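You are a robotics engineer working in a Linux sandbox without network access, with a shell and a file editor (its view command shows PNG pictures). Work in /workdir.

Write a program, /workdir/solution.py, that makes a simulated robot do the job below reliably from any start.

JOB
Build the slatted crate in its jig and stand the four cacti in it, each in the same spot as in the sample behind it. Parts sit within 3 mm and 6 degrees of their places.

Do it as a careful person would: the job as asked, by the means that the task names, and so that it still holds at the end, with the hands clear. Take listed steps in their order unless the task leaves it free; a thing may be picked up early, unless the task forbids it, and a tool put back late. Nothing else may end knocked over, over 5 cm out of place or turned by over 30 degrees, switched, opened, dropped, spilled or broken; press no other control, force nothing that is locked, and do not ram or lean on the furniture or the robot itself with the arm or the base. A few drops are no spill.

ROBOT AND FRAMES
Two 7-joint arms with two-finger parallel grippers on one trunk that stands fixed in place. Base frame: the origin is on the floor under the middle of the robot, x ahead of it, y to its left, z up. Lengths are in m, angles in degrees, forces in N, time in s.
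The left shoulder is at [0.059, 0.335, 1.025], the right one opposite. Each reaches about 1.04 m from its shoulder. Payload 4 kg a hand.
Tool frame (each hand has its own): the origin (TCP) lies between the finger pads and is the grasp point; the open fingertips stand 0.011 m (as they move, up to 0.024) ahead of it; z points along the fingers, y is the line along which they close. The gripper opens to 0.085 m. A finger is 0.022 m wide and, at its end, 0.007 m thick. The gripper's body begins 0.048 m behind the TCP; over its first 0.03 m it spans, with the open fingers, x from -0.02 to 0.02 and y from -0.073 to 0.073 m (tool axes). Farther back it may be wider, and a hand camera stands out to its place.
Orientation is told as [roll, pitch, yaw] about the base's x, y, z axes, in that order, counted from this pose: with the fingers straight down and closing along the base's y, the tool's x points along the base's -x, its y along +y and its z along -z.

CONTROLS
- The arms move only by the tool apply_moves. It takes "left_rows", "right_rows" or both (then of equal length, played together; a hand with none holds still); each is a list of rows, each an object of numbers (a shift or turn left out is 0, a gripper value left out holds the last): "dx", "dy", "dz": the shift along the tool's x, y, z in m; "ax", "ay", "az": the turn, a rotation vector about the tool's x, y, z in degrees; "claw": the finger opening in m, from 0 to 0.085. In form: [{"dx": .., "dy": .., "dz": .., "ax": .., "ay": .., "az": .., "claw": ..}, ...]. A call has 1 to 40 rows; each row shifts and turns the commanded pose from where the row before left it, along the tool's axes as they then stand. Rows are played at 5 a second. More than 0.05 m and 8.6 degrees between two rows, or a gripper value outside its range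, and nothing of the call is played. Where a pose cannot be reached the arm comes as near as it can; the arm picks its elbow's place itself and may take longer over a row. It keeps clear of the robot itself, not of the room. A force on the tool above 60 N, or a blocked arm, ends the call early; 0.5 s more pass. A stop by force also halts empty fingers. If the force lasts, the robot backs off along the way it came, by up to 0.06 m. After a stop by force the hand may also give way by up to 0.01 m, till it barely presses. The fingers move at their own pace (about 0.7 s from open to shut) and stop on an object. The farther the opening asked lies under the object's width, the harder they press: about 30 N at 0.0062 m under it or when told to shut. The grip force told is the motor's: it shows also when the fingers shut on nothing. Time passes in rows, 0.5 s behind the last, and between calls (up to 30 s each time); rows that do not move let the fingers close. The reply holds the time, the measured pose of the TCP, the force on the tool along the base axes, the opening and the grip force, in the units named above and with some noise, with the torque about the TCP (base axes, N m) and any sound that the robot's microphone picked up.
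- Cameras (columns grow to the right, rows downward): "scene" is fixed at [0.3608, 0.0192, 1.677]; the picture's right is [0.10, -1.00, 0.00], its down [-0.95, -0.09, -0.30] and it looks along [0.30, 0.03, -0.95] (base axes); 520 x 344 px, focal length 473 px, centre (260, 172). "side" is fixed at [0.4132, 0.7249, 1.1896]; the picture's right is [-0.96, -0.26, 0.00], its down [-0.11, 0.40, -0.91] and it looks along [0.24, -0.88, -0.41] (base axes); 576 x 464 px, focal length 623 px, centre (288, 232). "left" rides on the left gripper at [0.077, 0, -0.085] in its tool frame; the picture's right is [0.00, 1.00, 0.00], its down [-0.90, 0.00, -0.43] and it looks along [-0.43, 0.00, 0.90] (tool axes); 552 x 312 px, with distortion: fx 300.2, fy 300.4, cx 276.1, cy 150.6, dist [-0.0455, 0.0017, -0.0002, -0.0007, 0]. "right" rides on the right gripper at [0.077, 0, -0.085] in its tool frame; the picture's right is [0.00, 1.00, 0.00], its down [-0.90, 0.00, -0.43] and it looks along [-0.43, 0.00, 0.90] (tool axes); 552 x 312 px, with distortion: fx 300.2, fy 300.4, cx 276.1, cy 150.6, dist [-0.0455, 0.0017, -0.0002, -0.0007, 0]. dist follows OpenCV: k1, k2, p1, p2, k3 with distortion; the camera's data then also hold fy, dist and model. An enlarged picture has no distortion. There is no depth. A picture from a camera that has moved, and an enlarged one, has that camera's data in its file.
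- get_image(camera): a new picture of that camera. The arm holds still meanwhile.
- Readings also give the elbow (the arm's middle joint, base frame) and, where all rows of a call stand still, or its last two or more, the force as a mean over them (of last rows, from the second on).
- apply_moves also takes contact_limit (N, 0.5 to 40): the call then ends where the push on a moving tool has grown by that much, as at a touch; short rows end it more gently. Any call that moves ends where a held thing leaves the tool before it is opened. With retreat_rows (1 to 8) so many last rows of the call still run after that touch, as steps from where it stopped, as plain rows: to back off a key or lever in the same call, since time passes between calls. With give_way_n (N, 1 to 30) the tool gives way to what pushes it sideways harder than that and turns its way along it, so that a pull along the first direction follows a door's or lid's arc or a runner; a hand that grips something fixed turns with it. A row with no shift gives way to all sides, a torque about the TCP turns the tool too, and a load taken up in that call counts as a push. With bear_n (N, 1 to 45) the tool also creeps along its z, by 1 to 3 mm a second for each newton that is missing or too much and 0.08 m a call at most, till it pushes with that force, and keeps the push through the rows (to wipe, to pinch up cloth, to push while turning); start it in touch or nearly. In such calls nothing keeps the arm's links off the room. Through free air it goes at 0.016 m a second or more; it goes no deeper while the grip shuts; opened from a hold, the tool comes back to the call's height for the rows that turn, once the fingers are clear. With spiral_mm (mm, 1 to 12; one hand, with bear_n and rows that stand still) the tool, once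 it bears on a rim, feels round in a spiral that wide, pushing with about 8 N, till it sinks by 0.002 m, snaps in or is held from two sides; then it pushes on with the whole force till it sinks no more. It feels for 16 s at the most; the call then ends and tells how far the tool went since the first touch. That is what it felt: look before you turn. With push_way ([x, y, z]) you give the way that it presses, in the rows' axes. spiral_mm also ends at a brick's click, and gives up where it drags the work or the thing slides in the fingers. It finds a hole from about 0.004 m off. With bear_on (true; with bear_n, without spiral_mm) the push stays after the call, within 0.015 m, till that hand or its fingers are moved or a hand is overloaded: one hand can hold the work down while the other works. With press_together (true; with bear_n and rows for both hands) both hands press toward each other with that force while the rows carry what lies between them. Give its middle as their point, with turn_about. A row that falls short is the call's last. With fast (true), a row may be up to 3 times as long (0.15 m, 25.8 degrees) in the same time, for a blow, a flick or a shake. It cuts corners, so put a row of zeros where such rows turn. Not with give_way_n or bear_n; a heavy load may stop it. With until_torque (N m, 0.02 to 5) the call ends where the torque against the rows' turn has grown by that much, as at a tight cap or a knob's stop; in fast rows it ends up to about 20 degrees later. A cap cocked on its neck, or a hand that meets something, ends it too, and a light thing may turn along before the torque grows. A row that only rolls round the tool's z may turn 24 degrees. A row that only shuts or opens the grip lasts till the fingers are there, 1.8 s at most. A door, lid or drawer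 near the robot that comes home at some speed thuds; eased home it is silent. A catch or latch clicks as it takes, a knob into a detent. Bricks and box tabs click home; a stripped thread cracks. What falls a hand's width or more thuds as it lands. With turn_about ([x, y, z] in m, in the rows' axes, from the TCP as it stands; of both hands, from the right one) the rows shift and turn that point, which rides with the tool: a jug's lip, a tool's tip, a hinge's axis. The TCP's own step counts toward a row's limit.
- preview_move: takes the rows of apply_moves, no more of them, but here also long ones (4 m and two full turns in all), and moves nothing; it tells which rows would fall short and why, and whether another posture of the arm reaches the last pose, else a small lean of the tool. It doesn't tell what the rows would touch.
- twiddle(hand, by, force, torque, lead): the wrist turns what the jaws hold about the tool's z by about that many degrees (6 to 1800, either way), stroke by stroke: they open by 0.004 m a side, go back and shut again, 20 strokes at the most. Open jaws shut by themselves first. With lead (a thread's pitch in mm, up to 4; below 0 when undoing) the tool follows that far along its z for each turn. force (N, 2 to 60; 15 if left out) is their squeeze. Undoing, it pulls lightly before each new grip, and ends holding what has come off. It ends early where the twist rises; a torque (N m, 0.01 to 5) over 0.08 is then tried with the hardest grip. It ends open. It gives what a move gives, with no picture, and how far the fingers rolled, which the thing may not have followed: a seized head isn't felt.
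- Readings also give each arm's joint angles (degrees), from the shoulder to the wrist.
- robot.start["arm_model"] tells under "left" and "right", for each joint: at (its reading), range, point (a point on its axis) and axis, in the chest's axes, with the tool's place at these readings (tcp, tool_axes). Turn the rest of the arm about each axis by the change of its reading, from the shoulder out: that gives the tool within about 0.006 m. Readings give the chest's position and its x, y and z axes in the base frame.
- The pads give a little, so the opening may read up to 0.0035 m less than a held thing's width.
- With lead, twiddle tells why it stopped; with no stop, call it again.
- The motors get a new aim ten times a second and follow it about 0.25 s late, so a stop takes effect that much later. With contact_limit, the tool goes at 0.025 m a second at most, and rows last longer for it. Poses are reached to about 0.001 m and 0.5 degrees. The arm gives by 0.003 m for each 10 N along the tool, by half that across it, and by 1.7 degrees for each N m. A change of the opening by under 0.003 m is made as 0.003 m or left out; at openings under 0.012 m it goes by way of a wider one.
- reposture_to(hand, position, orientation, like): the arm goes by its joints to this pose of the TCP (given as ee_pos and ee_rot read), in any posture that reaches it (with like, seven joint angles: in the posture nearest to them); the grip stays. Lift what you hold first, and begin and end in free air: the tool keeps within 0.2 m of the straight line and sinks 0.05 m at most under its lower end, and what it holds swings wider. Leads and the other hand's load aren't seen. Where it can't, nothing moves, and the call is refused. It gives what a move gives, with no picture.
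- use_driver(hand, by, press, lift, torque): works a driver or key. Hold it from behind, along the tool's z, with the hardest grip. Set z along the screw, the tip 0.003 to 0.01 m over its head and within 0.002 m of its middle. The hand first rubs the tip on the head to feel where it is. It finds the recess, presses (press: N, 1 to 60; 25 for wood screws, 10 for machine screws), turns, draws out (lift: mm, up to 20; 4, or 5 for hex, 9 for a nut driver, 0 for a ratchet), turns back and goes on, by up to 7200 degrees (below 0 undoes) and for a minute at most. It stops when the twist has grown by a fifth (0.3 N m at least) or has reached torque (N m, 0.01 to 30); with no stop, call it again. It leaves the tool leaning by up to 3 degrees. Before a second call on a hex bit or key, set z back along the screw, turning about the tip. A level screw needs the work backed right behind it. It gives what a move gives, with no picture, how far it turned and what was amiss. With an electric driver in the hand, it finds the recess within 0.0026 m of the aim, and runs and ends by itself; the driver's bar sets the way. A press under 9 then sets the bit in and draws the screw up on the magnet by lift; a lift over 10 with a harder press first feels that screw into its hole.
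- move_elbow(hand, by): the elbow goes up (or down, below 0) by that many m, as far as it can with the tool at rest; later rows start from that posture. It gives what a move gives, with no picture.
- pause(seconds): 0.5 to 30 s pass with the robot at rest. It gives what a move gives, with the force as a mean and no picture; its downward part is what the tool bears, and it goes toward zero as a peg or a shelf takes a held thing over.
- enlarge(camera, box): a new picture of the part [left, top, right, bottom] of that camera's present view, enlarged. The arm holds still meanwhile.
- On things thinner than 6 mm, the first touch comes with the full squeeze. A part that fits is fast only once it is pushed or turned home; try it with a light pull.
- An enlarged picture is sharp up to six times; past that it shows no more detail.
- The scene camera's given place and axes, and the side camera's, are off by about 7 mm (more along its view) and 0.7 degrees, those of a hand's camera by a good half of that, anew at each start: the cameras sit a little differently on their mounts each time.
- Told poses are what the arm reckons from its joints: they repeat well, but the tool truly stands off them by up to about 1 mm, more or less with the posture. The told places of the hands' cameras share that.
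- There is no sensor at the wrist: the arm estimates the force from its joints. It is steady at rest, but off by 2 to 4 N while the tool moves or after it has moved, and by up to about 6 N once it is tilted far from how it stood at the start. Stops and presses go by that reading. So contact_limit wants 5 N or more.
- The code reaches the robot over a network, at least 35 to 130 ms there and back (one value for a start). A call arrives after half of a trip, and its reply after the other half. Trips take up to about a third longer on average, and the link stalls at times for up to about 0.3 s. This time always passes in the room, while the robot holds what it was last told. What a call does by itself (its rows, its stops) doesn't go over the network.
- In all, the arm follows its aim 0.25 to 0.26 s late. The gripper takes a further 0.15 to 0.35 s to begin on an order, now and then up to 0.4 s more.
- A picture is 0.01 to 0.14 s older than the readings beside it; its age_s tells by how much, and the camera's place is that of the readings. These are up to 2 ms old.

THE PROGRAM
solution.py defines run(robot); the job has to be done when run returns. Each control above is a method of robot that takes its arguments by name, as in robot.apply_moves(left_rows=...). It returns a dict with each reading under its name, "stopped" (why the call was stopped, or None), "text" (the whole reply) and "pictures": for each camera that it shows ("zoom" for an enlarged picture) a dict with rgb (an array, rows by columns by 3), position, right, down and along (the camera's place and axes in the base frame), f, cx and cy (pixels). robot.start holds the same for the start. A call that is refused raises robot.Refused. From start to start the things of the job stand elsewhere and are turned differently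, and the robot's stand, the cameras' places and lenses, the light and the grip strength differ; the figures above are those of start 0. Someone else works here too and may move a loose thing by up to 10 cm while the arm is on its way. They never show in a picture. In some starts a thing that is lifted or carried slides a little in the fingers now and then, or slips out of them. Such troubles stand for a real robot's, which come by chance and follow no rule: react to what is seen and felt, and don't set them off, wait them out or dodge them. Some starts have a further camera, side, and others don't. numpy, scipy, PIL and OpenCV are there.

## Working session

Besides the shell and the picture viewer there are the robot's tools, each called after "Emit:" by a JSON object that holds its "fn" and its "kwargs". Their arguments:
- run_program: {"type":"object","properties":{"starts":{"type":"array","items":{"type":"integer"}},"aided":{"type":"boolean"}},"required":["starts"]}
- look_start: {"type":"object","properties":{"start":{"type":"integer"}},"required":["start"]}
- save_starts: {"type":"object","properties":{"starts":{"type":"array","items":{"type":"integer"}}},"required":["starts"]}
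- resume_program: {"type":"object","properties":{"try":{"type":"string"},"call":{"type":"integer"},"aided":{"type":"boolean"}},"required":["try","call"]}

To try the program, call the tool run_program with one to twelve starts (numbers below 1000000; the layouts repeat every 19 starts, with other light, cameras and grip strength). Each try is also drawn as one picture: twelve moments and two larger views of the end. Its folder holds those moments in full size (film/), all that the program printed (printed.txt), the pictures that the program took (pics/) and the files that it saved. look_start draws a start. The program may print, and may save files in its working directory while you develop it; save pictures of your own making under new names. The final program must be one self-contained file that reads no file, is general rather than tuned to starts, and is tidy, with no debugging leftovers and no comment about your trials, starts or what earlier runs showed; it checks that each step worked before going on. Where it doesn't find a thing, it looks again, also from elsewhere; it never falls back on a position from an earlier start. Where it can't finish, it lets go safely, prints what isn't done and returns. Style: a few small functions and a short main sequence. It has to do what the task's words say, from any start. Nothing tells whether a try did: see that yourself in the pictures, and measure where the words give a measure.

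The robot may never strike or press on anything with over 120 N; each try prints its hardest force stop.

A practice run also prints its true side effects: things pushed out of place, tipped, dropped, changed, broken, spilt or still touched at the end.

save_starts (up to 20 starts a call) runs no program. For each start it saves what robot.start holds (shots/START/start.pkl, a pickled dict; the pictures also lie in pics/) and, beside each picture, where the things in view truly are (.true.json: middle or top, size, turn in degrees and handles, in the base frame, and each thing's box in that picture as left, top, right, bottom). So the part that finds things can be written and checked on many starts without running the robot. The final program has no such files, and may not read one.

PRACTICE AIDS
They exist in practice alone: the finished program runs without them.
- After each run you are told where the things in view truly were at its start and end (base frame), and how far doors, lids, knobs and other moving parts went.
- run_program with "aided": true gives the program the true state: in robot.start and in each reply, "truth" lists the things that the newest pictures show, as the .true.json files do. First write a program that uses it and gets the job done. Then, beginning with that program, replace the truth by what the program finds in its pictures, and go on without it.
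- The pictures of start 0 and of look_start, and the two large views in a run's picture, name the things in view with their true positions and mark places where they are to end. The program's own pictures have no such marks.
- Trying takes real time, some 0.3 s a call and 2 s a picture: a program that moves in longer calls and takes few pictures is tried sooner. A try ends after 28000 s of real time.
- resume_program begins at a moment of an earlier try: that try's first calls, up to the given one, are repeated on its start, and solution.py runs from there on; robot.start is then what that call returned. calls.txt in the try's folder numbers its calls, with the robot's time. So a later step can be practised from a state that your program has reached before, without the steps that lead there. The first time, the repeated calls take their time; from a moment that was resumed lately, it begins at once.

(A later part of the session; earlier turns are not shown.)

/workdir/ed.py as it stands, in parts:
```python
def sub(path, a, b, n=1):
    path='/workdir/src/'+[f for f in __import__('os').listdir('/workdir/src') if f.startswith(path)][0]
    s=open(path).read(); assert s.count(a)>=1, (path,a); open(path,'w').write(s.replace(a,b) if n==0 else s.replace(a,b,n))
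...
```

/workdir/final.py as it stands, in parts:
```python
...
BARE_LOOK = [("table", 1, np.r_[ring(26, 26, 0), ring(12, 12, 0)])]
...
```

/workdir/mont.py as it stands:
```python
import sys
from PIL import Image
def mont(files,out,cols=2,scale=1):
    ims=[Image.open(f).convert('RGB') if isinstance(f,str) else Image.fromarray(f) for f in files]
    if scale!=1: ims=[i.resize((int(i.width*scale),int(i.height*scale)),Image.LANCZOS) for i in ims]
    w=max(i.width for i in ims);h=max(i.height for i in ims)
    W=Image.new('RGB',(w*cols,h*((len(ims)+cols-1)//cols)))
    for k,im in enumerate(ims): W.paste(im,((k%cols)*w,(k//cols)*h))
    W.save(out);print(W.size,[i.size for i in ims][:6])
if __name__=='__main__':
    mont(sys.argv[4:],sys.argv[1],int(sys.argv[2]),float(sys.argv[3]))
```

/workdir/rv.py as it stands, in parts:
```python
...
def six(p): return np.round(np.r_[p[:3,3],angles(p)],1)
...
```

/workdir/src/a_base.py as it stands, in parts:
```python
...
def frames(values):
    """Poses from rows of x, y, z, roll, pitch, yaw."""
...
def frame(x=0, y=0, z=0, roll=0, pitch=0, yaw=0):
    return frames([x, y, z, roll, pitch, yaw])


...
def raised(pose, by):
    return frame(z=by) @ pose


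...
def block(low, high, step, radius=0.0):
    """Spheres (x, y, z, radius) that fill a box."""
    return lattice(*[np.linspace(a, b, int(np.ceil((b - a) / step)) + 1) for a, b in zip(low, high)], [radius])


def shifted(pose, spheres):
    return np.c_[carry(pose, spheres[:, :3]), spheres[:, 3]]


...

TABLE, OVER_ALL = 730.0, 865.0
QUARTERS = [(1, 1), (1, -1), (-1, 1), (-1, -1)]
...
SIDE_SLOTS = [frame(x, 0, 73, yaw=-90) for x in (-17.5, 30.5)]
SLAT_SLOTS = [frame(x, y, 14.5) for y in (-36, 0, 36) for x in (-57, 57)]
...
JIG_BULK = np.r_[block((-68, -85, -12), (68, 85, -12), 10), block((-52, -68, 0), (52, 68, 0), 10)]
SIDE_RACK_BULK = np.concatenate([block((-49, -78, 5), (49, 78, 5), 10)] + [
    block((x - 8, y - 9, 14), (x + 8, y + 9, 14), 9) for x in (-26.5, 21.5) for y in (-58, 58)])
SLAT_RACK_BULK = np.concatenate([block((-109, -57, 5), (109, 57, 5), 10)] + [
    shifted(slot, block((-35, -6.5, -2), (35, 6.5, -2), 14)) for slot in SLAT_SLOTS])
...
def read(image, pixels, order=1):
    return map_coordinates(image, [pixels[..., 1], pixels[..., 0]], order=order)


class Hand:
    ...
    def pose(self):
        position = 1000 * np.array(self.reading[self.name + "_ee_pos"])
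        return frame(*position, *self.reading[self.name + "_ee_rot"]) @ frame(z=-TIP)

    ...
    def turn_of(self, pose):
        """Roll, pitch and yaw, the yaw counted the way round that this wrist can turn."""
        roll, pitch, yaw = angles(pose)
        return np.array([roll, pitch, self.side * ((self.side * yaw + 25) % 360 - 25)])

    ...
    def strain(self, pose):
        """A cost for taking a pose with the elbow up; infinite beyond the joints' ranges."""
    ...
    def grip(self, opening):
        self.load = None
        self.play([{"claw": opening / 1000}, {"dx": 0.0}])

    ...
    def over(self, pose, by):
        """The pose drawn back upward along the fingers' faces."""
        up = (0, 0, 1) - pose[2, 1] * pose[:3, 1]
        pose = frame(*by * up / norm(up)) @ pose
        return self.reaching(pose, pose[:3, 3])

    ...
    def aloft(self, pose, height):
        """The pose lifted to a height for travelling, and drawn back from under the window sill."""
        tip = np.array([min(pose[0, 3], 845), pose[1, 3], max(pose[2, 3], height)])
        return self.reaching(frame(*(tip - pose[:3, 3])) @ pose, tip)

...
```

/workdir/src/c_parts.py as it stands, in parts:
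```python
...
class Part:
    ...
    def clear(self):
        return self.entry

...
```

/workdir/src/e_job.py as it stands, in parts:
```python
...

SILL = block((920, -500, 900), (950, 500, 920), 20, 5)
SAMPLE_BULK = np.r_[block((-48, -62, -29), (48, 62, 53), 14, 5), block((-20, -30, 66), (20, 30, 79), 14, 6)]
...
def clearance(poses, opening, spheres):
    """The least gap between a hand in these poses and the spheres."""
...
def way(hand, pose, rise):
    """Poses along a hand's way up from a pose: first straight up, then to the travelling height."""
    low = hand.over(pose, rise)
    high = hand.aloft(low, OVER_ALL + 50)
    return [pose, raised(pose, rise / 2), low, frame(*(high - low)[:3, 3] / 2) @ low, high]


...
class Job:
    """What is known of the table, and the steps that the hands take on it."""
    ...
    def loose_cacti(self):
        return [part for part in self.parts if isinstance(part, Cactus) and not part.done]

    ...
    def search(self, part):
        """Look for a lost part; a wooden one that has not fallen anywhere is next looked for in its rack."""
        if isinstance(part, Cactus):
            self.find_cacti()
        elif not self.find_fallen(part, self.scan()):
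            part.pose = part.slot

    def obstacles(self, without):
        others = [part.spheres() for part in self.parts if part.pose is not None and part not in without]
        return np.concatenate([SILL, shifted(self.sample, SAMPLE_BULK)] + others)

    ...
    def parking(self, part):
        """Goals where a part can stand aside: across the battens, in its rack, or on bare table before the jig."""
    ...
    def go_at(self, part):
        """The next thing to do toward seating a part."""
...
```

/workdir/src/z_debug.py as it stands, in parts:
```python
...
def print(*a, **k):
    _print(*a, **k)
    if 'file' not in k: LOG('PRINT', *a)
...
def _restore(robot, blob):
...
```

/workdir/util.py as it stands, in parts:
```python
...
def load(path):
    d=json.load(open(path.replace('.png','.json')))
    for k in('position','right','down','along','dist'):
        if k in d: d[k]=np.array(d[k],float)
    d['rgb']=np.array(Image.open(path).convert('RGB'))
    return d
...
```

```bash
cd /workdir && sed -n 290,540p src/e_job.py; cat src/z_debug.py
```

```text
            giver.move(giver.aim @ frame(z=60), 8)
        finally:
            part.pose = lying
            for hand in (giver, taker) if taker.load else (taker, giver):
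                hand.move(hand.hanging(hand.aim), 20)

    def hover(self, hand, part, grip, rise):
        hand.other.rest()
        if not hand.travel(hand.over(part.pose @ grip.pose, rise), opening=grip.wide):
            raise Stuck("the hand was stopped on its way")
        if abs(hand.opening - grip.wide) > 3:
            hand.grip(grip.wide)

    def look_over(self, hand, part):
        """Correct a part's pose from the hand above it; gives how far off it was."""
        view = hand.look(part.spheres()[:, :3], 20)
        if part.tilt < 10:
            pose, score = locate([view], part.model, part.pose, part.slack)
        else:
            pivot = frame(*(part.pose @ part.middle)[:3, 3])
            pose, _ = locate([view], part.shape, part.pose, (10, 10, 0, 0, 0, 6), pivot)
            pose, score = locate([view], part.shape, pose, (2, 2, 4, 2, 2, 1), pivot)
        if score < 0.4:
            raise Lost(part, "it is not where it was seen")
        shift, turn = mismatch(pose @ part.middle, part.pose @ part.middle)
        part.pose = pose if part.tilt < 10 else part.resting(pose)
        return max(shift, turn / 3)

    def pinch(self, hand, part, grip, rise):
        """Come down by touch and shut the fingers on a part."""
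        goal = part.pose @ grip.pose
        hand.move(hand.over(goal, rise), 5)
        free = hand.feel(goal, 4, 8)
        if free or hand.pose[2, 3] - goal[2, 3] < LANDING * grip.fallen:
            if not free:
                hand.move(raised(hand.aim, tuck(grip.wide) - tuck(grip.width)))
            hand.grip(max(grip.width - SQUEEZE, 0))
            if hand.holds(grip):
                return
            hand.grip(grip.wide)
        hand.move(hand.over(goal, rise), 8)
        raise Stuck("the fingers did not get hold of it")

    def lift(self, hand, part, grip, rise):
        hand.load, part.grip = part, grip
        part.held = part.squared(inv(hand.pose) @ part.pose)
        hand.move(hand.over(hand.aim, 10), 2.5)
        hand.move(hand.over(part.pose @ grip.pose, rise), 5)

    def ferry(self, hand, part, pose):
        """Carry the held part to a pose, passing over everything on the table."""
        hanging = hand.pose[2, 3] - part.lowest(hand.pose @ part.held)
        if not hand.travel(hand.over(pose @ inv(part.held), 0), OVER_ALL + hanging):
            raise Stuck("the hand was stopped on its way")

    def let_go(self, hand, part, pose, rise):
        hand.grip(part.grip.loose)
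        part.pose = pose
        hand.move(hand.over(hand.aim, rise), 8)

    def stand(self, hand, part, goal):
        """Set the held part down by touch alone."""
        self.ferry(hand, part, raised(goal, part.rise))
        hand.feel(raised(goal, -3) @ inv(part.held), 3, 6)
        self.let_go(hand, part, goal, part.rise)

    def watch(self, hand, target):
        """Bring the other hand's camera to where it sees a point at this hand's fingers from the side."""
        watcher = hand.other
        body = shifted(hand.pose, hand_bulk(hand.opening, 25))

        def cost(pose):
            cramped = max(35 - clearance([pose], 6, body), 0)
            distance = norm(pose[:3, 3] - target)
            return watcher.strain(pose) / 4 + cramped + distance / 200 - 2 * abs(pose[:3, 0] @ hand.pose[:3, 1])

        best = min((watcher.aiming(target, distance, yaw * watcher.side, -22)
                    for yaw in (0, 20, 270, 295) for distance in (340, 390, 450)), key=cost)
        if mismatch(watcher.pose, best)[0] > 30:
            watcher.travel(best, opening=6)

    def sight(self, hand, spheres, walls=True):
        """A picture of a part in the crate, set right by floor and walls, and how far off those seemed to stand."""
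        view = hand.look(np.r_[spheres[:, :3], carry(self.crate, lattice([-48, 48], [-62, 62], [0, 59]))], 10)
        bodies = [spheres] + [part.spheres() for part in self.parts if part.done]
        marks = FLOOR_EDGES[view.clear_of(bodies, carry(self.crate, FLOOR_EDGES[:, 0]))]
        if walls and all(side.done for side in self.sides):
            marks = np.r_[marks, WALL_EDGES[view.clear_of([spheres], carry(self.crate, WALL_EDGES[:, 0]))]]
        offset = locate([view], wooden(marks), self.crate, (4, 4, 0.1, 0.1, 0.1, 1.5))[0] @ inv(self.crate)
        view.pose = inv(offset) @ view.pose
        return view, offset

    def measure(self, hand, part):
        """See from both hands how the part lies in one; gives how far the crate seems to stand off from it."""
        spheres = shifted(hand.pose @ part.held, part.bulk)
        self.watch(hand, spheres[:, :3].mean(axis=0) + [0, 0, 20])
        (own, offset), (other, _) = self.sight(hand, spheres), self.sight(hand.other, spheres)
        holder = inv(offset) @ hand.pose
        pivot = frame(*carry(holder, [(0, 0, 10)])[0], yaw=angles(holder)[2])
        expected = inv(pivot) @ holder @ part.squared(part.held)
        guesses = [pivot @ frame(pitch=turn) @ expected for turn in (0, -10, 10)]
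        fits = [locate([own, other], part.outline, guess, part.wobble, pivot) for guess in guesses]
        pose, score = max(fits, key=lambda fit: fit[1] - 0.005 * mismatch(fit[0], guesses[0])[1])
        if score < 0.25:
            raise Stuck("it cannot be seen in the hand")
        part.held = inv(holder) @ pose
        return offset

    def dip(self, hand, part, seat):
        """Dip a slat into its grooves and look again: one that catches turns in the fingers, too lightly to be felt."""
        before, free = part.held, hand.feel(raised(seat, part.entry - 14), 3, 7)
        hand.move(raised(seat, part.entry), 4)
        self.measure(hand, part)
        return free and part.apart(before, part.held) < 4

    def lower(self, hand, part, seats):
        """Lower the hand by touch toward each in turn of some poses that may seat its part; True once one does."""
        for seat in seats:
            hand.move(raised(seat, part.clear), 4)
            if isinstance(part, Slat) and not self.dip(hand, part, seat):
                break
            hand.feel(raised(seat, 3), 4, 7)
            if hand.pose[2, 3] - seat[2, 3] < part.leeway + 1.8:
                hand.feel(raised(seat, -6), 1.5, 7)
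            if hand.pose[2, 3] - seat[2, 3] < part.leeway:
                return True
            if hand.pose[2, 3] - seat[2, 3] < part.clear - 6:
                hand.move(raised(hand.aim, 8), 2)
                break
        hand.move(raised(seat, part.entry), 4)
        return False

    def insert(self, hand, part, goal):
        """Line the held part up by sight and lower it into its seat, a little more aside at each new try."""
        self.ferry(hand, part, raised(goal, part.entry))
        part.pose, asides = goal, itertools.cycle(ASIDES)
        for _ in range(16):
            before = part.held
            offset = self.measure(hand, part)
            if isinstance(part, Cactus):
                goal = goal @ frame(yaw=angles(inv(before) @ part.held)[2])
            seat = offset @ goal @ inv(part.held)
            if hand.stretch(seat) > REACH or clearance([seat], part.grip.loose, self.obstacles([part])) < 0.5:
                raise Stuck("it has turned too far in the fingers")
            if part.apart(before, part.held) >= 4:
                hand.travel(raised(seat, part.entry), hand.pose[2, 3])
            elif self.lower(hand, part, (next(asides) @ seat for _ in range(part.pokes))):
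                return self.let_go(hand, part, goal, part.entry)
        raise Stuck("it will not go in")

    def judge(self, views, part):
        """Settle from some views whether a part sits in its seat."""
        pose, score = locate(views, part.model, part.pose, part.settle, part.pose @ part.foot)
        off = inv(self.crate @ part.seat @ part.foot) @ pose @ part.foot
        part.done = score > 0.3 and norm(off[:3, 3] / part.tolerance) < 1 and off[2, 2] > np.cos(np.radians(6))
        if score <= 0.3:
            raise Lost(part, "it cannot be seen in its seat")
        part.pose = pose

    def lean(self, views, side):
        upright = self.crate @ side.seat
        pose, _ = locate(views, side.model, upright, (1, 0.5, 0.5, 7, 0, 0.5), upright @ side.foot)
        return abs(angles(inv(upright) @ pose)[0])

    def inspect(self, hand, part):
        """See from both hands whether a part has stayed in its seat; a side that leans is stood upright."""
        planted = isinstance(part, Cactus)
        views = [self.sight(camera, part.spheres(), planted)[0] for camera in (hand, hand.other)]
        self.judge(views, part)
        for side in self.sides * 2:
            if side.done and not planted and self.lean(views, side) > 1.4 and self.straighten(side):
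                views = [self.sight(camera, side.spheres(), walls=False)[0] for camera in self.hands]

    def review(self):
        """Look at the finished crate from both sides, for a cactus that a later one has put out of place."""
        cacti = [part for part in self.parts if isinstance(part, Cactus)]
        self.overlook(*self.crate[:2, 3])
        views = [self.sight(hand, np.concatenate([cactus.spheres() for cactus in cacti]))[0] for hand in self.hands]
        for cactus in cacti:
            with contextlib.suppress(Lost):
                self.judge(views, cactus)

    def straighten(self, side):
        """Stand a side upright by shutting the fingers on it where it belongs; False if no hand can get at it."""
        side.pose = upright = self.crate @ side.seat
        grips = [grip._replace(wide=24) for grip in side.grips]
        plan = best_plan(self.hands, side, grips, [(upright, 0.0)], self.obstacles([side]))
        if plan:
            self.hover(plan.hand, side, plan.grip, side.rise)
            side.pose, side.grip = self.sight(plan.hand, side.spheres(), walls=False)[1] @ upright, plan.grip
            self.pinch(plan.hand, side, plan.grip, side.rise)
            self.let_go(plan.hand, side, upright, side.rise)
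            self.watch(plan.hand, upright[:3, 3])
        return plan is not None

    def put_back(self):
        """Set down whatever is held: as it lay, or where it can stand."""
        for hand in self.hands:
            part = hand.load
            if part:
                goals = [(part.pose, 0.0)] if part.grip.fallen else self.parking(part) or self.seats(part)
                self.stand(hand, part, min(goals, key=lambda goal: hand.strain(goal[0] @ inv(part.held)))[0])

    def go_at(self, part):
        """The next thing to do toward seating a part."""
        if part.pose is None:
            raise Lost(part, "it has not been found")
        plan = self.fetch(part, self.seats(part)) if part.tilt < 55 else None
        if plan is None and part.tilt > 20:
            plan = self.rescue(part)
        if plan is None:
            return self.clear_the_way(part)
        self.insert(plan.hand, part, plan.goal)
        self.inspect(plan.hand, part)

    def install(self, part):
        """Go at a part until it is seen to sit in its place."""
        for _ in range(12):
            try:
                self.put_back()
                self.go_at(part)
            except Stuck as reason:
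                print(f"{part.name}: {reason}")
                if isinstance(reason, Lost):
                    self.search(reason.part)
            if part.done:
                return
        raise Stuck(f"the {part.name} could not be put in its place")


def run(robot):
    job = Job(robot)
    try:
        job.survey()
        for part in job.parts:
            job.install(part)
        job.review()
        for cactus in job.loose_cacti():
            job.install(cactus)
    except (Stuck, robot.Refused) as reason:
        left = ", ".join(part.name for part in job.parts if not part.done) or "the whole job"
        print(f"Stopped, as {reason}. Not done: {left}.")
    for step in (job.put_back, *(hand.rest for hand in job.hands)):
        with contextlib.suppress(Stuck, robot.Refused):
            step()


# ======== debug wrapper (not part of the final file)
import pickle, time, traceback, os
_log = open('log.txt', 'w'); _n = [0]; _truth = {}; _t = [0.0]; _pic = [0]
np.set_printoptions(precision=1, suppress=True, linewidth=200)
def LOG(*a):
    print('%5.0f' % _t[0], *a, file=_log); _log.flush()
def _six(p): return np.r_[p[:3, 3], angles(p)]
class _Robot:
    def __init__(s, r): s.r = r; s.start = r.start; s.Refused = r.Refused; s.calls = 0; s.note(r.start)
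    def note(s, o):
        if 'time' in o: _t[0] = o['time']
        if 'truth' in o:
            _truth['now'] = o['truth']
            for x in o['truth']:
                if 'cactus' in x['name']:
                    c = 1000 * np.array(x['centre']); old = _truth.get(x['name']); _truth[x['name']] = c
                    if old is not None and norm(old - c) > 4 and x['foot_top_z'][0] < 0.735: LOG('MOVED', x['name'], old, c, 'tilt', x['tilt'])
    def __getattr__(s, name):
        def call(**k):
            try: o = getattr(s.r, name)(**k)
            except Exception as e:
                LOG('REFUSED', name, str(e)[:300]); raise
            s.calls += 1; s.note(o); _pic[0] = s.calls
            if name != 'enlarge':
                h = 'left' if 'left_rows' in k or k.get('hand') == 'left' else 'right'
                head = ' | '.join(l for l in o['text'].split('\n') if l.strip() and not l.startswith(('time', 'left_', 'right_', 'chest', 'left joints', 'right joints')))
                if name != 'apply_moves' or o['stopped'] or 'contact_limit' in k or 'claw' in k[h + '_rows'][0] and 'dx' not in k[h + '_rows'][0] or len(head) > 60:
                    LOG('  #%d' % s.calls, name[:5], h[0], k.get('contact_limit', ''), (1000 * np.array(o[h + '_ee_pos'])), 'F', o[h + '_wrist_force'], 'w %.1f' % (1000 * o[h + '_gripper_width']), 'g', o[h + '_grasp_force'], o['stopped'] or '', head[:400], o[h + '_joint angles'] if 'reach' in head else '')
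            return o
        return call
_View = View.__init__
def _vi(s, *a):
    _View(s, *a); s.id = _pic[0]; s.hands = a[2]
View.__init__ = _vi
def _dump(v): return dict(id=v.id, told=v.told, pose=v.pose.copy(), f=v.f, centre=v.centre, free=np.packbits(v.free), hands=v.hands)
_rec = []; _extra = []
_locate = locate
def locate(views, model, guess, spread, pivot=None):
    t = time.time(); pose, score = _locate(views, model, guess, spread, pivot)
    import sys
    f = sys._getframe(1); who = f.f_code.co_name
    if who == '<listcomp>' and f.f_back.f_code.co_name != 'fit_cactus': f = f.f_back; who = f.f_code.co_name
    if who not in ('fit_cactus', 'calibrate', 'fit_fallen') and f.f_back.f_code.co_name != 'fit_cactus':
        part = f.f_locals.get('part'); part = f.f_locals.get('side', part); isp = part is not None and model in (part.model, part.outline, part.shape)
        pv = guess if pivot is None else pivot
        extra = ''
        if isp and 'now' in _truth:
            mid = carry(pose, [(0, 0, 0)])[0]; key = part.name.split()[0] if 'cactus' in part.name else part.name
            c = [x for x in _truth['now'] if key in x['name'] and 'dresser' not in x['name']]
            if c:
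                x = min(c, key=lambda x: norm(1000 * np.array(x['centre'][:2]) - mid[:2]))
                extra = 'true %s top %.0f yaw %s tilt %s' % (1000 * np.array(x['centre']), 1000 * x['foot_top_z'][1], x['yaw'], x['tilt'])
        LOG('  L%d' % len(_rec), who[:7], [v.id for v in views], part.name if isp else 'marks', 'd', _six(inv(pv) @ pose @ inv(guess) @ pv), '%.2f' % score, _six(pose) if isp else '', extra)
        _rec.append(dict(views=[_dump(v) for v in views], guess=guess, pose=pose, spread=spread, pivot=pivot, name=part.name if isp else 'marks',
                         traces=[(tr[0].id, tr[0].pixels(carry(pose, tr[2])).astype('f4')) for tr in traced(views, model, pose)], truth=_truth.get('now')))
    return pose, score
_fit = fit_cactus; _fits = []
def fit_cactus(views, kind, spot, w):
    name = [k for k in KINDS if KINDS[k] is kind][0]
    r = _fit(views, kind, spot, w); r[1] > 0.4 and LOG('  fit', [v.id for v in views], spot[:2], name, _six(r[0])[[0, 1, 5]], '%.2f' % r[1])
    _fits.append(dict(views=[_dump(v) for v in views], spot=spot, name=name, truth=_truth.get('now'))); return r
_best = best_plan
def best_plan(hands, part, *a, **k):
    t = time.time(); p = _best(hands, part, *a, **k)
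    LOG('plan', part.name, *(('%.1f' % p.cost, p.hand.name, p.hand.turn_of(part.pose @ p.grip.pose), p.hand.turn_of(p.goal @ p.grip.pose), p.grip.width, p.goal[:3, 3]) if p else [None]), '%.1fs' % (time.time() - t)); return p
_resc = best_rescue
def best_rescue(hands, part, goals, spheres, fixtures, place):
    t = time.time(); r = _resc(hands, part, goals, spheres, fixtures, place)
    if r:
        m = meeting(r[0], r[1], r[2].grip, place)[0]
        LOG('rescue', r[0].name, 'w', r[1].width, _six(part.pose @ r[1].pose), 'meet', _six(m @ r[1].pose), _six(m @ r[2].grip.pose), '%.1fs' % (time.time() - t))
    else: LOG('rescue None')
    return r
_ff = fit_fallen
def fit_fallen(views, part, spot):
    p, s = _ff(views, part, spot); LOG('fallen', [v.id for v in views], part.name, spot, None if p is None else _six(p), '%.2f' % s)
    _extra.append(dict(name=part.name, spot=spot, pose=p, views=[_dump(v) for v in views], truth=_truth.get('now'))); return p, s
def _wrap(name):
    f = globals()[name]
    def g(*a):
        r = f(*a); LOG(name, *[(_six(x) if getattr(x, 'shape', 0) == (4, 4) else x) for x in (r if isinstance(r, tuple) else [r])]); return r
    globals()[name] = g
for _k in ('find_fixture', 'find_sample', 'best_order', 'calibrate'): _wrap(_k)
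_print = print
def print(*a, **k):
    _print(*a, **k)
    if 'file' not in k: LOG('PRINT', *a)
import copy
_states = {}
def _bare(r): return {k: v for k, v in r.items() if k not in ('pictures', 'truth')}
def _state(job):
    hs = []
    for h in job.hands:
        lens = copy.copy(h.lens); lens.rgb = lens.shades = lens.colours = lens.free = None; lens.white = lens.white.astype('u1') * 0
        hs.append(dict(name=h.name, reading=_bare(h.reading), side=h.side, aim=h.aim, shoulder=h.shoulder, mount=h.mount, camera=h.camera, lens=dict(lens.__dict__)))
    return dict(hands=hs, start=_bare(job.hands[0].robot.start), crate=job.crate, sample=job.sample,
                parts=[(type(p).__name__, p.name, p.pose, p.seat, p.done) for p in job.parts], fixtures=job.fixtures)
_go_at = Job.go_at
def _go(s, part):
    if 'views' not in _states: _states['views'] = pickle.dumps([(cv2.imencode('.jpg', v.rgb.astype('u1'), [1, 97])[1].tobytes(), _dump(v)) for v in s.first_views])
    n = s.hands[0].robot.calls; _states[n] = pickle.dumps(_state(s)); LOG('state', n, part.name)
    return _go_at(s, part)
Job.go_at = _go
def _restore(robot, blob):
    st = pickle.loads(blob); job = Job.__new__(Job); robot.start = st['start']; robot.calls = _CALL; job.hands = []
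    for d in st['hands']:
        h = Hand.__new__(Hand); h.__dict__.update(d); h.robot = robot; h.load = None
        h.lens = View.__new__(View); h.lens.__dict__.update(d['lens']); job.hands.append(h)
    job.hands = tuple(job.hands); job.hands[0].other, job.hands[1].other = job.hands[::-1]
    job.crate, job.sample, job.views, job.parts, job.fixtures = st['crate'], st['sample'], [], [], st.get('fixtures'); job.first_views = []
    for jpg, v in pickle.loads(_VIEWS) if '_VIEWS' in globals() else []:
        t = v['told']; job.first_views.append(View(dict(rgb=cv2.imdecode(np.frombuffer(jpg, 'u1'), 1), right=t[:3, 0], down=t[:3, 1], along=t[:3, 2], position=t[:3, 3] / 1000, f=v['f'], cx=v['centre'][0] + .5, cy=v['centre'][1] + .5), inv(t) @ v['pose'], v['hands']))
    job.views = job.first_views
    for cls, name, pose, seat, done in st['parts']:
        p = Cactus(name.split()[0], seat) if cls == 'Cactus' else globals()[cls](name, pose, seat)
        p.pose, p.done = pose, done; job.parts.append(p)
    if job.fixtures is None:
        y = job.crate[1, 3]; job.fixtures = [shifted(job.crate, JIG_BULK), shifted(frame(683, y + 185, TABLE), SLAT_RACK_BULK), shifted(frame(752, y - 195, TABLE), SIDE_RACK_BULK)]
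    return job
_run = run
def run(robot):
    t = time.time()
    try: _run(_Robot(robot))
    except Exception:
        LOG(traceback.format_exc()); raise
    finally:
        pickle.dump(dict(rec=_rec, fits=_fits, states=_states, extra=_extra), open('rec.pkl', 'wb')); LOG('real time %.0f' % (time.time() - t))
_end = _run
def _run(robot):
    _end(robot)
    seen = {}
    for r in _rec:
        for x in r['truth'] or []:
            if 'side' in x['name'] or 'floor' in x['name']: seen[(x['name'], x['centre'][0] > 0.68 and 'side' in x['name'])] = x
    LOG('END', [(x['name'][-5:], x['centre'], x['tilt']) for x in seen.values()])
```

```bash
cd /workdir && cat t36.py; cat rv.py | head -60; cat mk.sh; cat mkt.sh; grep -n "state" runs/028_start15/log.txt | tail -15; python3 - <<'E'
import json,glob
for s in range(19):
    f=glob.glob(f'shots/{s}/pics/*scene.true.json')+glob.glob(f'shots/{s}/*scene.true.json')
    d=json.load(open(f[0]))
    d=d if isinstance(d,list) else d.get('things',d)
    print(s,[(x['name'].split()[2][:3],round(x['centre'][0]*1000),round(x['centre'][1]*1000),x.get('yaw')) for x in d if 'cactus' in x['name']])
E
```

```text
# offline rescue planning for random lying poses
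import sys
from rv import *
exec(open('src/z_debug.py').read().split('import copy')[1].split('_go_at =')[0].join(['import copy','']))
S=open('src/z_debug.py').read(); exec(S[S.index('def _restore'):S.index('_run = run')]); _CALL=0
class Rb: pass
blob=pickle.load(open('runs/021_start3/rec.pkl','rb'))['states'][122]
rng=np.random.default_rng(int(sys.argv[1]))
for k in range(int(sys.argv[2])):
    job=_restore(Rb(),blob); i=[0,1,2,3,8,9,10,11][k%8]; part=job.parts[i]
    for j,p in enumerate(job.parts[:i]): p.pose,p.done=job.crate@p.seat,True
    while 1:
        pose=frame(rng.uniform(530,860),rng.uniform(-250,300),600,rng.choice([90,-90]),0,rng.uniform(0,360))@frame(yaw=rng.choice(part.turns))@inv(part.middle)
        part.pose=part.resting(pose); O=np.r_[job.obstacles([part]),np.concatenate(job.fixtures)]
        if norm(O[:,None,:2]-part.spheres()[None,:,:2],axis=2).min()>12: break
    place=carry(job.crate,[(-60,-130,180)])[0]; t=time.time()
    r=best_rescue(job.hands,part,job.seats(part),job.obstacles([part]),np.concatenate(job.fixtures),place)
    s='%d %s %s %.1fs '%(i,part.name[:7],np.round((part.pose@part.middle)[:2,3]),time.time()-t)
    if r:
        m=meeting(r[0],r[1],r[2].grip,place)[0]; print(s,r[0].name,r[1].width,np.round(angles(part.pose@r[1].pose)),np.round(angles(m@r[1].pose)),np.round(angles(m@r[2].grip.pose)),'%.1f'%r[2].cost)
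    else: print(s,None,np.round(angles(part.pose)))
# rebuild views of a recorded run for offline tests
import glob,pickle,numpy as np,cv2
from PIL import Image
from dv import *
class Run:
    def __init__(s,name):
        s.d=glob.glob('runs/'+name.replace(':','*_start'))[0]; D=pickle.load(open(s.d+'/rec.pkl','rb')); s.rec=D['rec']; s.fits=D['fits']
        s.Z=__import__("zoomidx").zooms(s.d)
    def view(s,v):
        t=v['told']; pic=dict(rgb=np.array(Image.open(s.Z[v['id']]).convert('RGB')),right=t[:3,0],down=t[:3,1],along=t[:3,2],position=t[:3,3]/1000,f=v['f'],cx=v['centre'][0]+.5,cy=v['centre'][1]+.5)
        o=View(pic,inv(t)@v['pose'],v['hands']); o.id=v['id']; return o
    def views(s,i): return [s.view(v) for v in s.rec[i]['views']]
def draw(view,model,poses,k=1.5,r=9):
    im=cv2.resize(view.rgb.astype(np.uint8),None,fx=k,fy=k,interpolation=cv2.INTER_CUBIC)
    for pose,c in zip(poses,[(255,0,0),(0,60,255),(255,255,0)]):
        for _,_,pts,_ in traced([view],model,pose):
            for u,w in (view.pixels(carry(pose,pts))+.5)*k-.5: cv2.circle(im,(int(u*8),int(w*8)),r,c,-1,cv2.LINE_AA,3)
    return im
def six(p): return np.round(np.r_[p[:3,3],angles(p)],1)
import json
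def raw(r,i,ref):
    """view of zoom id i, taken by the same hand as the recorded view ref (k: 0 left, 1 right)"""
    v,k=ref; J=json.load(open(r.Z[i][:-4]+'.json')); J['rgb']=np.array(Image.open(r.Z[i]).convert('RGB'))
    o=View(J,inv(v['told'])@v['pose'],[]); cam=inv(v['hands'][0][0])@v['told']
    o=View(J,inv(v['told'])@v['pose'],[(o.told@inv(cam),6)]); o.id=i; return o
def sample_views(r):
    ids=sorted(r.Z); R=[R for R in r.rec[:6] if R['name']=='marks' and R['spread'][0]==14][-1]
    k=ids.index(R['views'][1]['id'])
    return [raw(r,ids[k+1+j],(R['views'][j],j)) for j in (0,1)]
#!/bin/bash
cd /workdir; cat src/a_base.py src/b_vision.py src/c_parts.py src/d_survey.py src/e_job.py > final.py
if [ "$1" = final ]; then cp final.py solution.py; else cat final.py src/z_debug.py > solution.py; fi
python3 -m py_compile solution.py && wc -l final.py
#!/bin/bash
# mkt.sh test.py [run:start call] : solution = final + debug + test (with a saved state)
cd /workdir; ./mk.sh >/dev/null
if [ -n "$2" ]; then python3 - "$2" "$3" >> solution.py <<'P'
import sys,glob,pickle,base64,zlib
d=glob.glob('runs/'+sys.argv[1].replace(':','*_start'))[0]; S=pickle.load(open(d+'/rec.pkl','rb'))['states']
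print('_AT = 0'); print('_CALL =', sys.argv[2])
print('import base64, zlib\n_STATE = zlib.decompress(base64.b64decode(%r))'%base64.b64encode(zlib.compress(S[int(sys.argv[2])])))
if 'views' in S: print('_VIEWS = base64.b64decode(%r)'%base64.b64encode(S['views']))
P
fi
cat $1 >> solution.py; python3 -m py_compile solution.py && echo ok
232:  589 state 370 end slat
258:  643 state 400 end slat
305:  732 state 454 end slat
333:  781 state 484 barrel cactus
338:  781 state 484 barrel cactus
343:  781 state 484 barrel cactus
348:  781 state 484 barrel cactus
353:  781 state 484 barrel cactus
358:  781 state 484 barrel cactus
363:  781 state 484 barrel cactus
368:  781 state 484 barrel cactus
373:  781 state 484 barrel cactus
378:  781 state 484 barrel cactus
383:  781 state 484 barrel cactus
388:  781 state 484 barrel cactus
0 [('bar', 558, -84, -106.0), ('clu', 678, -165, 129.0), ('sag', 880, -152, -108.0), ('col', 685, -226, 46.0)]
1 [('bar', 543, -144, -61.0), ('clu', 539, -93, -15.0), ('sag', 892, -320, -150.0), ('col', 525, -22, 58.0)]
2 [('bar', 522, -72, -165.0), ('clu', 744, 125, -147.0), ('sag', 869, -120, -65.0), ('col', 623, -227, 62.0)]
3 [('bar', 529, -147, -141.0), ('clu', 644, -49, -152.0), ('sag', 528, 32, -56.0), ('col', 521, 162, -138.0)]
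4 [('bar', 639, -251, -42.0), ('clu', 559, -261, 113.0), ('sag', 588, -169, -29.0), ('col', 914, -162, -148.0)]
5 [('bar', 599, -36, -99.0), ('clu', 542, -222, -105.0), ('sag', 536, -162, -160.0), ('col', 611, 174, 138.0)]
6 [('bar', 761, -87, -64.0), ('clu', 625, -250, 29.0), ('sag', 507, -221, 47.0), ('col', 567, -17, -119.0)]
7 [('bar', 529, -92, 3.0), ('clu', 653, -175, -149.0), ('sag', 519, -30, -167.0), ('col', 566, 32, -39.0)]
8 [('bar', 635, -131, -179.0), ('clu', 617, 126, -68.0), ('sag', 533, 9, 163.0), ('col', 572, -192, 77.0)]
9 [('bar', 584, -305, -123.0), ('clu', 571, -186, -105.0), ('sag', 814, -275, -178.0), ('col', 547, 17, -18.0)]
10 [('bar', 575, -66, 19.0), ('clu', 818, -238, 112.0), ('sag', 654, -152, 90.0), ('col', 549, 38, 141.0)]
11 [('bar', 578, -314, 58.0), ('clu', 860, -258, -117.0), ('sag', 596, -184, 79.0), ('col', 584, -251, -154.0)]
12 [('bar', 528, 78, 15.0), ('clu', 812, -240, 93.0), ('sag', 684, -217, -132.0), ('col', 552, -102, 99.0)]
13 [('bar', 578, -56, -24.0), ('clu', 629, -205, 1.0), ('sag', 818, -124, -106.0), ('col', 758, -246, -147.0)]
14 [('bar', 683, -199, -130.0), ('clu', 687, -108, 166.0), ('sag', 765, -73, -170.0), ('col', 555, 95, 87.0)]
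15 [('bar', 928, -159, -101.0), ('clu', 513, 76, -86.0), ('sag', 623, -140, 108.0), ('col', 749, -290, 38.0)]
16 [('bar', 577, 111, 159.0), ('clu', 597, -6, -15.0), ('sag', 582, -210, 175.0), ('col', 624, -123, -45.0)]
17 [('bar', 522, 110, -137.0), ('clu', 553, 47, 49.0), ('sag', 526, -251, 61.0), ('col', 752, 124, -172.0)]
18 [('bar', 592, -2, 48.0), ('clu', 536, 66, -167.0), ('sag', 564, -233, 81.0), ('col', 679, -159, 120.0)]
```

```bash
cd /workdir && cat dv.py | head -20; sed -n 330,345p runs/028_start15/log.txt; cat > t43.py <<'E'
import sys
from rv import *
exec(open('src/z_debug.py').read().split('import copy')[1].split('_go_at =')[0].join(['import copy','']))
S=open('src/z_debug.py').read(); exec(S[S.index('def _restore'):S.index('_run = run')]); _CALL=0
class Rb: pass
D=pickle.load(open('runs/028_start15/rec.pkl','rb'))['states']; _VIEWS=D['views']
job=_restore(Rb(),D[484]); part=job.loose_cacti()[0]; O=job.obstacles([part]); print(six(part.pose),six(job.sample))
for hand in job.hands:
  for g in part.grips:
    p=part.pose@g.pose
    s=max(hand.strain(p),hand.strain(raised(p,10)))
    if s<np.inf: print(hand.name,g.width,np.round(hand.turn_of(p)),'%.1f'%s,[round(clearance([q],g.wide,O)) for q in way(hand,p,part.rise)])
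print([six(g[0]) for g in job.parking(part)][:1])
E
python3 t43.py
```

```text
import pickle,sys,time,os
for f in ('a_base','b_vision','c_parts','d_survey','e_job'):
    if os.path.exists(f'/workdir/src/{f}.py'): exec(open(f'/workdir/src/{f}.py').read())
from mont import mont
np.set_printoptions(precision=2,suppress=True,linewidth=150)
def mk(d,mount=np.eye(4)):
    T=d['told']
    v=View(dict(right=T[:3,0],down=T[:3,1],along=T[:3,2],position=T[:3,3]/1000,f=d['f'],cx=d['centre'][0]+.5,cy=d['centre'][1]+.5,rgb=d['rgb']),mount,[])
    v.free=d['free']
    if 'pose' in d: v.pose=d['pose'].copy()
    return v
def over(v,model,pose,k=1,col=(255,0,0),im=None):
    if im is None: im=cv2.resize(v.rgb.astype('u1'),None,fx=k,fy=k,interpolation=cv2.INTER_CUBIC)
    for _,_,pts,out in traced([v],model,pose):
        for u,w in (v.pixels(carry(pose,pts))+.5)*k-.5:
            cv2.circle(im,(int(round(u*8)),int(round(w*8))),6,col,-1,cv2.LINE_AA,3)
    return im
def six(p): return np.r_[p[:3,3],angles(p)]
  781   L223 lean [483, 484] side d [-0.3  0.   0.2  0.4  0.  -0.1] 0.91 [728.7  11.2 807.2   0.4  -0.  -89.6] true [723.  10. 773.] top 807 yaw -90.0 tilt 0
  781   L224 lean [483, 484] side d [ 0.2  0.1  0.2  0.  -0.   0.1] 0.75 [627.8  10.3 807.2   0.    0.   90.6] true [635.  10. 773.] top 807 yaw 90.0 tilt 0
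  781   L225 lean [483, 484] side d [-0.3  0.   0.2  0.4  0.  -0.1] 0.91 [728.7  11.2 807.2   0.4  -0.  -89.6] true [723.  10. 773.] top 807 yaw -90.0 tilt 0
  781 state 484 barrel cactus
  781 plan barrel cactus None 1.6s
  781 plan barrel cactus None 1.6s
  781 plan barrel cactus None 1.6s
  781 PRINT barrel cactus: there is no room to take it
  781 state 484 barrel cactus
  781 plan barrel cactus None 1.6s
  781 plan barrel cactus None 1.6s
  781 plan barrel cactus None 1.6s
  781 PRINT barrel cactus: there is no room to take it
  781 state 484 barrel cactus
  781 plan barrel cactus None 1.6s
  781 plan barrel cactus None 1.6s
[ 932.  -155.1  730.    -0.     0.     4.1] [871.9  10.6 770.1   0.    0.   35.7]
right 25 [  -0.  -40. -326.] 0.0 [-3, -5, -5, 5, 48]
right 25 [  -0.  -40. -326.] 0.0 [-4, -5, -5, 5, 48]
right 25 [   0.   40. -191.] 0.0 [-5, -5, -4, 27, 50]
right 25 [   0.   40. -191.] 0.0 [-5, -5, 0, 25, 50]
right 25 [   0.   32. -176.] 1.2 [-5, -5, -5, 27, 50]
right 25 [   0.   40. -176.] 0.0 [-5, -5, -3, 29, 50]
right 25 [   0.   32. -176.] 1.2 [-5, -5, -5, 26, 50]
right 25 [   0.   40. -176.] 0.0 [-5, -5, 1, 27, 50]
right 25 [   0.   32. -161.] 1.2 [-5, -5, -5, 15, 50]
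right 25 [   0.   40. -161.] 0.0 [-5, -5, -5, 22, 50]
right 25 [   0.   32. -161.] 1.2 [-5, -5, -5, 15, 50]
right 25 [   0.   40. -161.] 0.0 [-5, -5, -3, 21, 50]
right 25 [   0.   40. -146.] 0.0 [-5, -5, -5, 5, 48]
right 25 [   0.   40. -146.] 0.0 [-5, -5, -5, 5, 48]
right 25 [ -0. -40. -11.] 0.0 [5, -4, -4, 27, 50]
right 25 [ -0. -40. -11.] 0.0 [7, -2, 0, 25, 50]
right 27 [  -0.  -48. -311.] 0.6 [9, -4, -5, -4, 43]
right 27 [   0.   48. -206.] 0.6 [-5, -5, -5, 21, 50]
right 27 [   0.   48. -131.] 0.6 [-5, -5, -5, -4, 43]
right 27 [ -0. -48. -26.] 0.6 [-5, -1, 6, 21, 50]
[array([528.7, -20.8, 729.9,   0. ,   0. ,   0. ])]
```

```bash
cd /workdir && cat ed.py; python3 - <<'E'
import json,glob
f=glob.glob('shots/15/pics/*scene.true.json')+glob.glob('shots/15/*scene.true.json')
d=json.load(open(f[0])); d=d if isinstance(d,list) else d.get('things',d)
for x in d: print({k:v for k,v in x.items() if k in('name','centre','yaw','size')})
E
for r in runs/02[4-8]_start*; do echo $r $(grep -m1 "find_sample" $r/log.txt | cut -c1-90); done
```

```text
def sub(path, a, b, n=1):
    path='/workdir/src/'+[f for f in __import__('os').listdir('/workdir/src') if f.startswith(path)][0]
    s=open(path).read(); assert s.count(a)>=1, (path,a); open(path,'w').write(s.replace(a,b) if n==0 else s.replace(a,b,n))
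def between(path, a, b, new):
    path='/workdir/src/'+[f for f in __import__('os').listdir('/workdir/src') if f.startswith(path)][0]
    s=open(path).read(); i=s.index(a); j=s.index(b,i) if b else len(s); open(path,'w').write(s[:i]+new+s[j:])
{'name': 'slatted crate side', 'centre': [0.726, -0.185, 0.769], 'size': [0.132, 0.016, 0.068], 'yaw': -90.0}
{'name': 'slatted crate side', 'centre': [0.774, -0.185, 0.769], 'size': [0.132, 0.016, 0.068], 'yaw': -90.0}
{'name': 'eared end slat', 'centre': [0.626, 0.231, 0.744], 'size': [0.003, 0.08, 0.019], 'yaw': -90.0}
{'name': 'eared end slat', 'centre': [0.626, 0.195, 0.744], 'size': [0.003, 0.08, 0.019], 'yaw': -90.0}
{'name': 'eared end slat', 'centre': [0.626, 0.159, 0.744], 'size': [0.003, 0.08, 0.019], 'yaw': -90.0}
{'name': 'eared end slat', 'centre': [0.74, 0.231, 0.744], 'size': [0.003, 0.08, 0.019], 'yaw': -90.0}
{'name': 'eared end slat', 'centre': [0.74, 0.195, 0.744], 'size': [0.003, 0.08, 0.019], 'yaw': -90.0}
{'name': 'eared end slat', 'centre': [0.74, 0.159, 0.744], 'size': [0.003, 0.08, 0.019], 'yaw': -90.0}
{'name': 'big potted barrel cactus', 'centre': [0.928, -0.159, 0.76], 'size': [0.027, 0.027, 0.06], 'yaw': -101.0}
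{'name': 'big potted cluster cactus', 'centre': [0.513, 0.076, 0.77], 'size': [0.027, 0.027, 0.08], 'yaw': -86.0}
{'name': 'big potted saguaro cactus', 'centre': [0.623, -0.14, 0.777], 'size': [0.031, 0.027, 0.094], 'yaw': 108.0}
{'name': 'big potted column cactus', 'centre': [0.749, -0.29, 0.772], 'size': [0.027, 0.027, 0.084], 'yaw': 38.0}
{'name': 'dresser cornice', 'centre': [0.537, 0.4, 0.739], 'size': [0.14, 0.034, 0.019], 'yaw': -90.0}
{'name': 'dresser shelf', 'centre': [0.601, 0.385, 0.748], 'size': [0.121, 0.024, 0.011], 'yaw': -90.0}
{'name': 'dresser shelf', 'centre': [0.659, 0.385, 0.748], 'size': [0.121, 0.024, 0.011], 'yaw': -90.0}
{'name': 'plate rack', 'centre': [0.74, 0.385, 0.787], 'size': [0.128, 0.028, 0.102], 'yaw': -90.0}
runs/024_start0 105 find_sample [840.4 35.6 769.9 0. 0. -6. ]
runs/024_start1 108 find_sample [ 867.5 -206.4 769.9 0. 0. 0. ]
runs/024_start16 105 find_sample [831.9 105.8 769.9 0. 0. 6. ]
runs/024_start7 109 find_sample [877.6 -74.2 769.9 0. 0. 0. ]
runs/025_start16
runs/026_start7
runs/027_start10 107 find_sample [888.7 2.1 769.9 0. 0. -18. ]
runs/027_start16 105 find_sample [831.9 105.9 769.9 0. 0. 6. ]
runs/027_start17 103 find_sample [856.4 1.4 770. 0. 0. -6. ]
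runs/027_start4 108 find_sample [850. -9.4 769.9 0. 0. 24. ]
runs/028_start11 103 find_sample [895.5 -45.3 769.9 0. 0. 6. ]
runs/028_start12 102 find_sample [858.8 -10.7 769.9 0. 0. 18. ]
runs/028_start13 107 find_sample [855.7 49.4 769.9 0. 0. 0. ]
runs/028_start15 105 find_sample [874.4 14.5 769.9 0. 0. 36. ]
```

```bash
cd /workdir && cp -r src src_028 && cat > t44.py <<'E'
# offline planning of the cacti for the 19 layouts, or for random ones
import sys,json,re
from rv import *
exec(open('src/z_debug.py').read().split('import copy')[1].split('_go_at =')[0].join(['import copy','']))
S=open('src/z_debug.py').read(); exec(S[S.index('def _restore'):S.index('_run = run')]); _CALL=0
class Rb: pass
blob=pickle.load(open('runs/028_start15/rec.pkl','rb'))['states'][484]
Y0=[10,-90,10,60,-40,60,-40,-40,10,-40,10,-40,10,60,10,10,60,10,10]
def sample_of(s):
    for f in sorted(glob.glob(f'runs/*_start{s}/log.txt'))[::-1]:
        m=re.search(r'find_sample \[([^\]]*)\]',open(f).read())
        if m: return frames([float(v) for v in m.group(1).split()])
    return frame(865,Y0[s],770)
def layout(s):
    f=glob.glob(f'shots/{s}/pics/*scene.true.json')+glob.glob(f'shots/{s}/*scene.true.json')
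    d=json.load(open(f[0])); d=d if isinstance(d,list) else d.get('things',d)
    return Y0[s],sample_of(s),{x['name'].split()[2]:frame(x['centre'][0]*1000,x['centre'][1]*1000,730,yaw=x['yaw']) for x in d if 'cactus' in x['name']}
def build(y0,sample,cacti):
    job=_restore(Rb(),blob); job.crate=frame(678,y0,748); job.sample=sample
    job.fixtures=[shifted(job.crate, JIG_BULK), shifted(frame(683, y0 + 185, TABLE), SLAT_RACK_BULK), shifted(frame(750.5, y0 - 195, TABLE), SIDE_RACK_BULK)]
    slots=[frame(750.5,y0-195,TABLE)@s for s in SIDE_SLOTS]+[frame(683,y0+185,TABLE)@s for s in SLAT_SLOTS]
    for p,s in zip(job.parts,slots): p.pose=p.slot=s; p.done=False
    for p in job.parts[8:]: p.pose=cacti[p.name.split()[0]] if cacti else None
    return job
LOGS=[]
_ev=evidence
def evidence(views,pattern,places):
    if pattern is BARE_LOOK: return (places[:,0]>520)*1.0
    return _ev(views,pattern,places)
Job.hover=lambda *a:None; Job.look_over=lambda *a:0; Job.pinch=lambda *a:None
def _lift(s,hand,part,grip,rise): LOGS.append('%s:%s%d/%d'%(part.name[:3],hand.name[0],*hand.turn_of(part.pose@grip.pose)[[2,1]]))
Job.lift=_lift
def _stand(s,hand,part,goal): part.pose=goal; LOGS.append('PARK')
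Job.stand=_stand
def _ins(s,hand,part,goal): part.pose=goal; part.done=True
Job.insert=_ins; Job.inspect=lambda *a:None
def sim(job,first=0):
    LOGS.clear()
    for p in job.parts[:first]: p.pose,p.done=job.crate@p.seat,True
    for p in job.parts[first:]:
        for k in range(5):
            try: job.go_at(p)
            except Stuck as e: LOGS.append('STUCK '+p.name); return False
            if p.done: break
        else: LOGS.append('LOOP '+p.name); return False
    return True
if __name__=='__main__':
  if sys.argv[1]=='r':
    rng=np.random.default_rng(int(sys.argv[2]))
    for k in range(int(sys.argv[3])):
        y0=rng.choice([-90,-40,10,60]); job=build(y0,frame(rng.uniform(828,900),y0+rng.uniform(-90,60),770,yaw=rng.uniform(-36,36)),None)
        for p in job.parts[8:]:
            while 1:
                pose=frame(rng.uniform(*([800,945] if rng.random()<.4 else [505,945])),y0+rng.uniform(-300,130),730,yaw=rng.uniform(0,360)); O=np.r_[job.obstacles([p])[len(SILL):],np.concatenate(job.fixtures)]
                if (norm(O[:,:2]-pose[:2,3],axis=1)-O[:,3]).min()>(36 if pose[0,3]<800 else 45): break
            p.pose=pose
        s=[(p.name[:3],*np.round(six(p.pose)[[0,1,5]]).astype(int).tolist()) for p in job.parts[8:]]
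        ok=sim(job,8); print(k,y0,six(job.sample)[[0,1,5]],'ok' if ok else ('FAIL',s,' '.join(LOGS)),LOGS.count('PARK'),flush=True)
  else:
    for s in map(int,sys.argv[2:]):
        job=build(*layout(s)); ok=sim(job,int(sys.argv[1])); print(s,ok,' '.join(LOGS),flush=True)
E
python3 - <<'E'
from ed import *
sub('a','''        """The pose drawn back upward along the fingers' faces."""
        up = (0, 0, 1) - pose[2, 1] * pose[:3, 1]
''','''        """The pose drawn back along the fingers' faces: upward, or from under the window sill along the fingers."""
        up = (0, 0, 1) - pose[2, 1] * pose[:3, 1] if pose[0, 3] < SILL_EDGE - 20 else pose[:3, 2]
''')
sub('a','TABLE, OVER_ALL = 730.0, 865.0','TABLE, OVER_ALL, SILL_EDGE = 730.0, 865.0, 920.0')
sub('a','min(pose[0, 3], 845)','min(pose[0, 3], SILL_EDGE - 75)')
sub('e' if 'SILL = block' in open('src/e_job.py').read() else 'd','SILL = block((920, -500, 900), (950, 500, 920), 20, 5)','SILL = block((SILL_EDGE, -500, 900), (SILL_EDGE + 30, 500, 920), 20, 5)')
sub('e' if 'SILL = block' in open('src/e_job.py').read() else 'd','''    return [pose, raised(pose, rise / 2), low, frame''','''    return [pose, hand.over(pose, rise / 2), low, frame''')
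E
grep -n "SILL = " src/*.py; (time python3 t44.py 8 0 1 2 3 4 5 6 7 8 9) > /tmp/a 2>&1 & (python3 t44.py 8 10 11 12 13 14 15 16 17 18) > /tmp/b 2>&1; wait; cat /tmp/a /tmp/b
```

```text
src/e_job.py:5:SILL = block((SILL_EDGE, -500, 900), (SILL_EDGE + 30, 500, 920), 20, 5)
Traceback (most recent call last):
  File "/workdir/t44.py", line 61, in <module>
    job=build(*layout(s)); ok=sim(job,int(sys.argv[1])); print(s,ok,' '.join(LOGS),flush=True)
                              ~~~^^^^^^^^^^^^^^^^^^^^^^
  File "/workdir/t44.py", line 42, in sim
    try: job.go_at(p)
         ~~~~~~~~~^^^
  File "<string>", line 501, in go_at
  File "<string>", line 244, in clear_the_way
  File "<string>", line 232, in parking
  File "<string>", line 27, in evidence
AttributeError: 'float' object has no attribute 'mean'

real	0m15.943s
user	0m15.876s
sys	0m0.048s
10 True bar:l49/0 col:r-174/7 clu:r-191/16 sag:r-261/16
11 True bar:r-91/0 col:r-169/7 clu:r-180/31 sag:r-272/8
12 True bar:l45/0 col:r-185/7 clu:r-150/16 sag:r-140/15
13 True bar:l186/0 col:r-161/15 clu:r-182/8 sag:r-114/24
14 True bar:r-190/7 col:r-168/7 clu:r-137/0 sag:r-178/16
Traceback (most recent call last):
  File "/workdir/t44.py", line 61, in <module>
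    job=build(*layout(s)); ok=sim(job,int(sys.argv[1])); print(s,ok,' '.join(LOGS),flush=True)
                              ~~~^^^^^^^^^^^^^^^^^^^^^^
  File "/workdir/t44.py", line 42, in sim
    try: job.go_at(p)
         ~~~~~~~~~^^^
  File "<string>", line 501, in go_at
  File "<string>", line 244, in clear_the_way
  File "<string>", line 232, in parking
  File "<string>", line 27, in evidence
AttributeError: 'float' object has no attribute 'mean'
```

```bash
cd /workdir && sed -i 's/^Job.hover=lambda/import dv; dv.evidence=evidence\nJob.hover=lambda/' t44.py && (time python3 t44.py 8 0 1 2 3 4 5 6 7 8 9) > /tmp/a 2>&1 & (cd /workdir; sleep 1; python3 t44.py 8 15 16 17 18) > /tmp/b 2>&1; wait; cat /tmp/a /tmp/b
```

```text
0 True bar:l104/0 col:r-89/7 clu:r-174/0 sag:r-123/48 PARK sag:l129/7
1 True bar:r-30/0 col:r-91/0 clu:r-198/0 sag:r-149/40
2 True bar:l45/0 col:r-163/7 clu:l210/8 sag:r-109/47 PARK sag:l158/7
3 True bar:l69/0 col:l177/8 clu:l265/0 sag:l133/8
4 True bar:r-12/0 col:r-13/-39 clu:r-190/0 sag:r-200/8
5 True bar:l81/0 col:l183/8 clu:l132/8 sag:l191/8
6 True bar:r-184/7 col:r-254/7 clu:r-154/0 sag:r-142/8
7 True bar:r-207/0 col:r-174/7 clu:r-151/0 sag:r-175/7
8 True bar:l150/7 col:r-178/8 clu:l169/8 sag:l172/7
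9 True bar:r-93/0 col:r-153/7 clu:r-167/0 sag:r-186/16

real	2m18.208s
user	2m17.914s
sys	0m0.056s
15 True bar:r-11/-39 PARK bar:l60/0 col:r-96/7 clu:r-149/0 sag:l117/7
16 True bar:l9/0 col:l180/8 clu:l222/7 sag:l166/16
17 True bar:l73/0 col:l157/7 clu:r-194/0 sag:r-128/16
18 True bar:l167/0 col:r-165/7 clu:r-169/0 sag:l90/16
```

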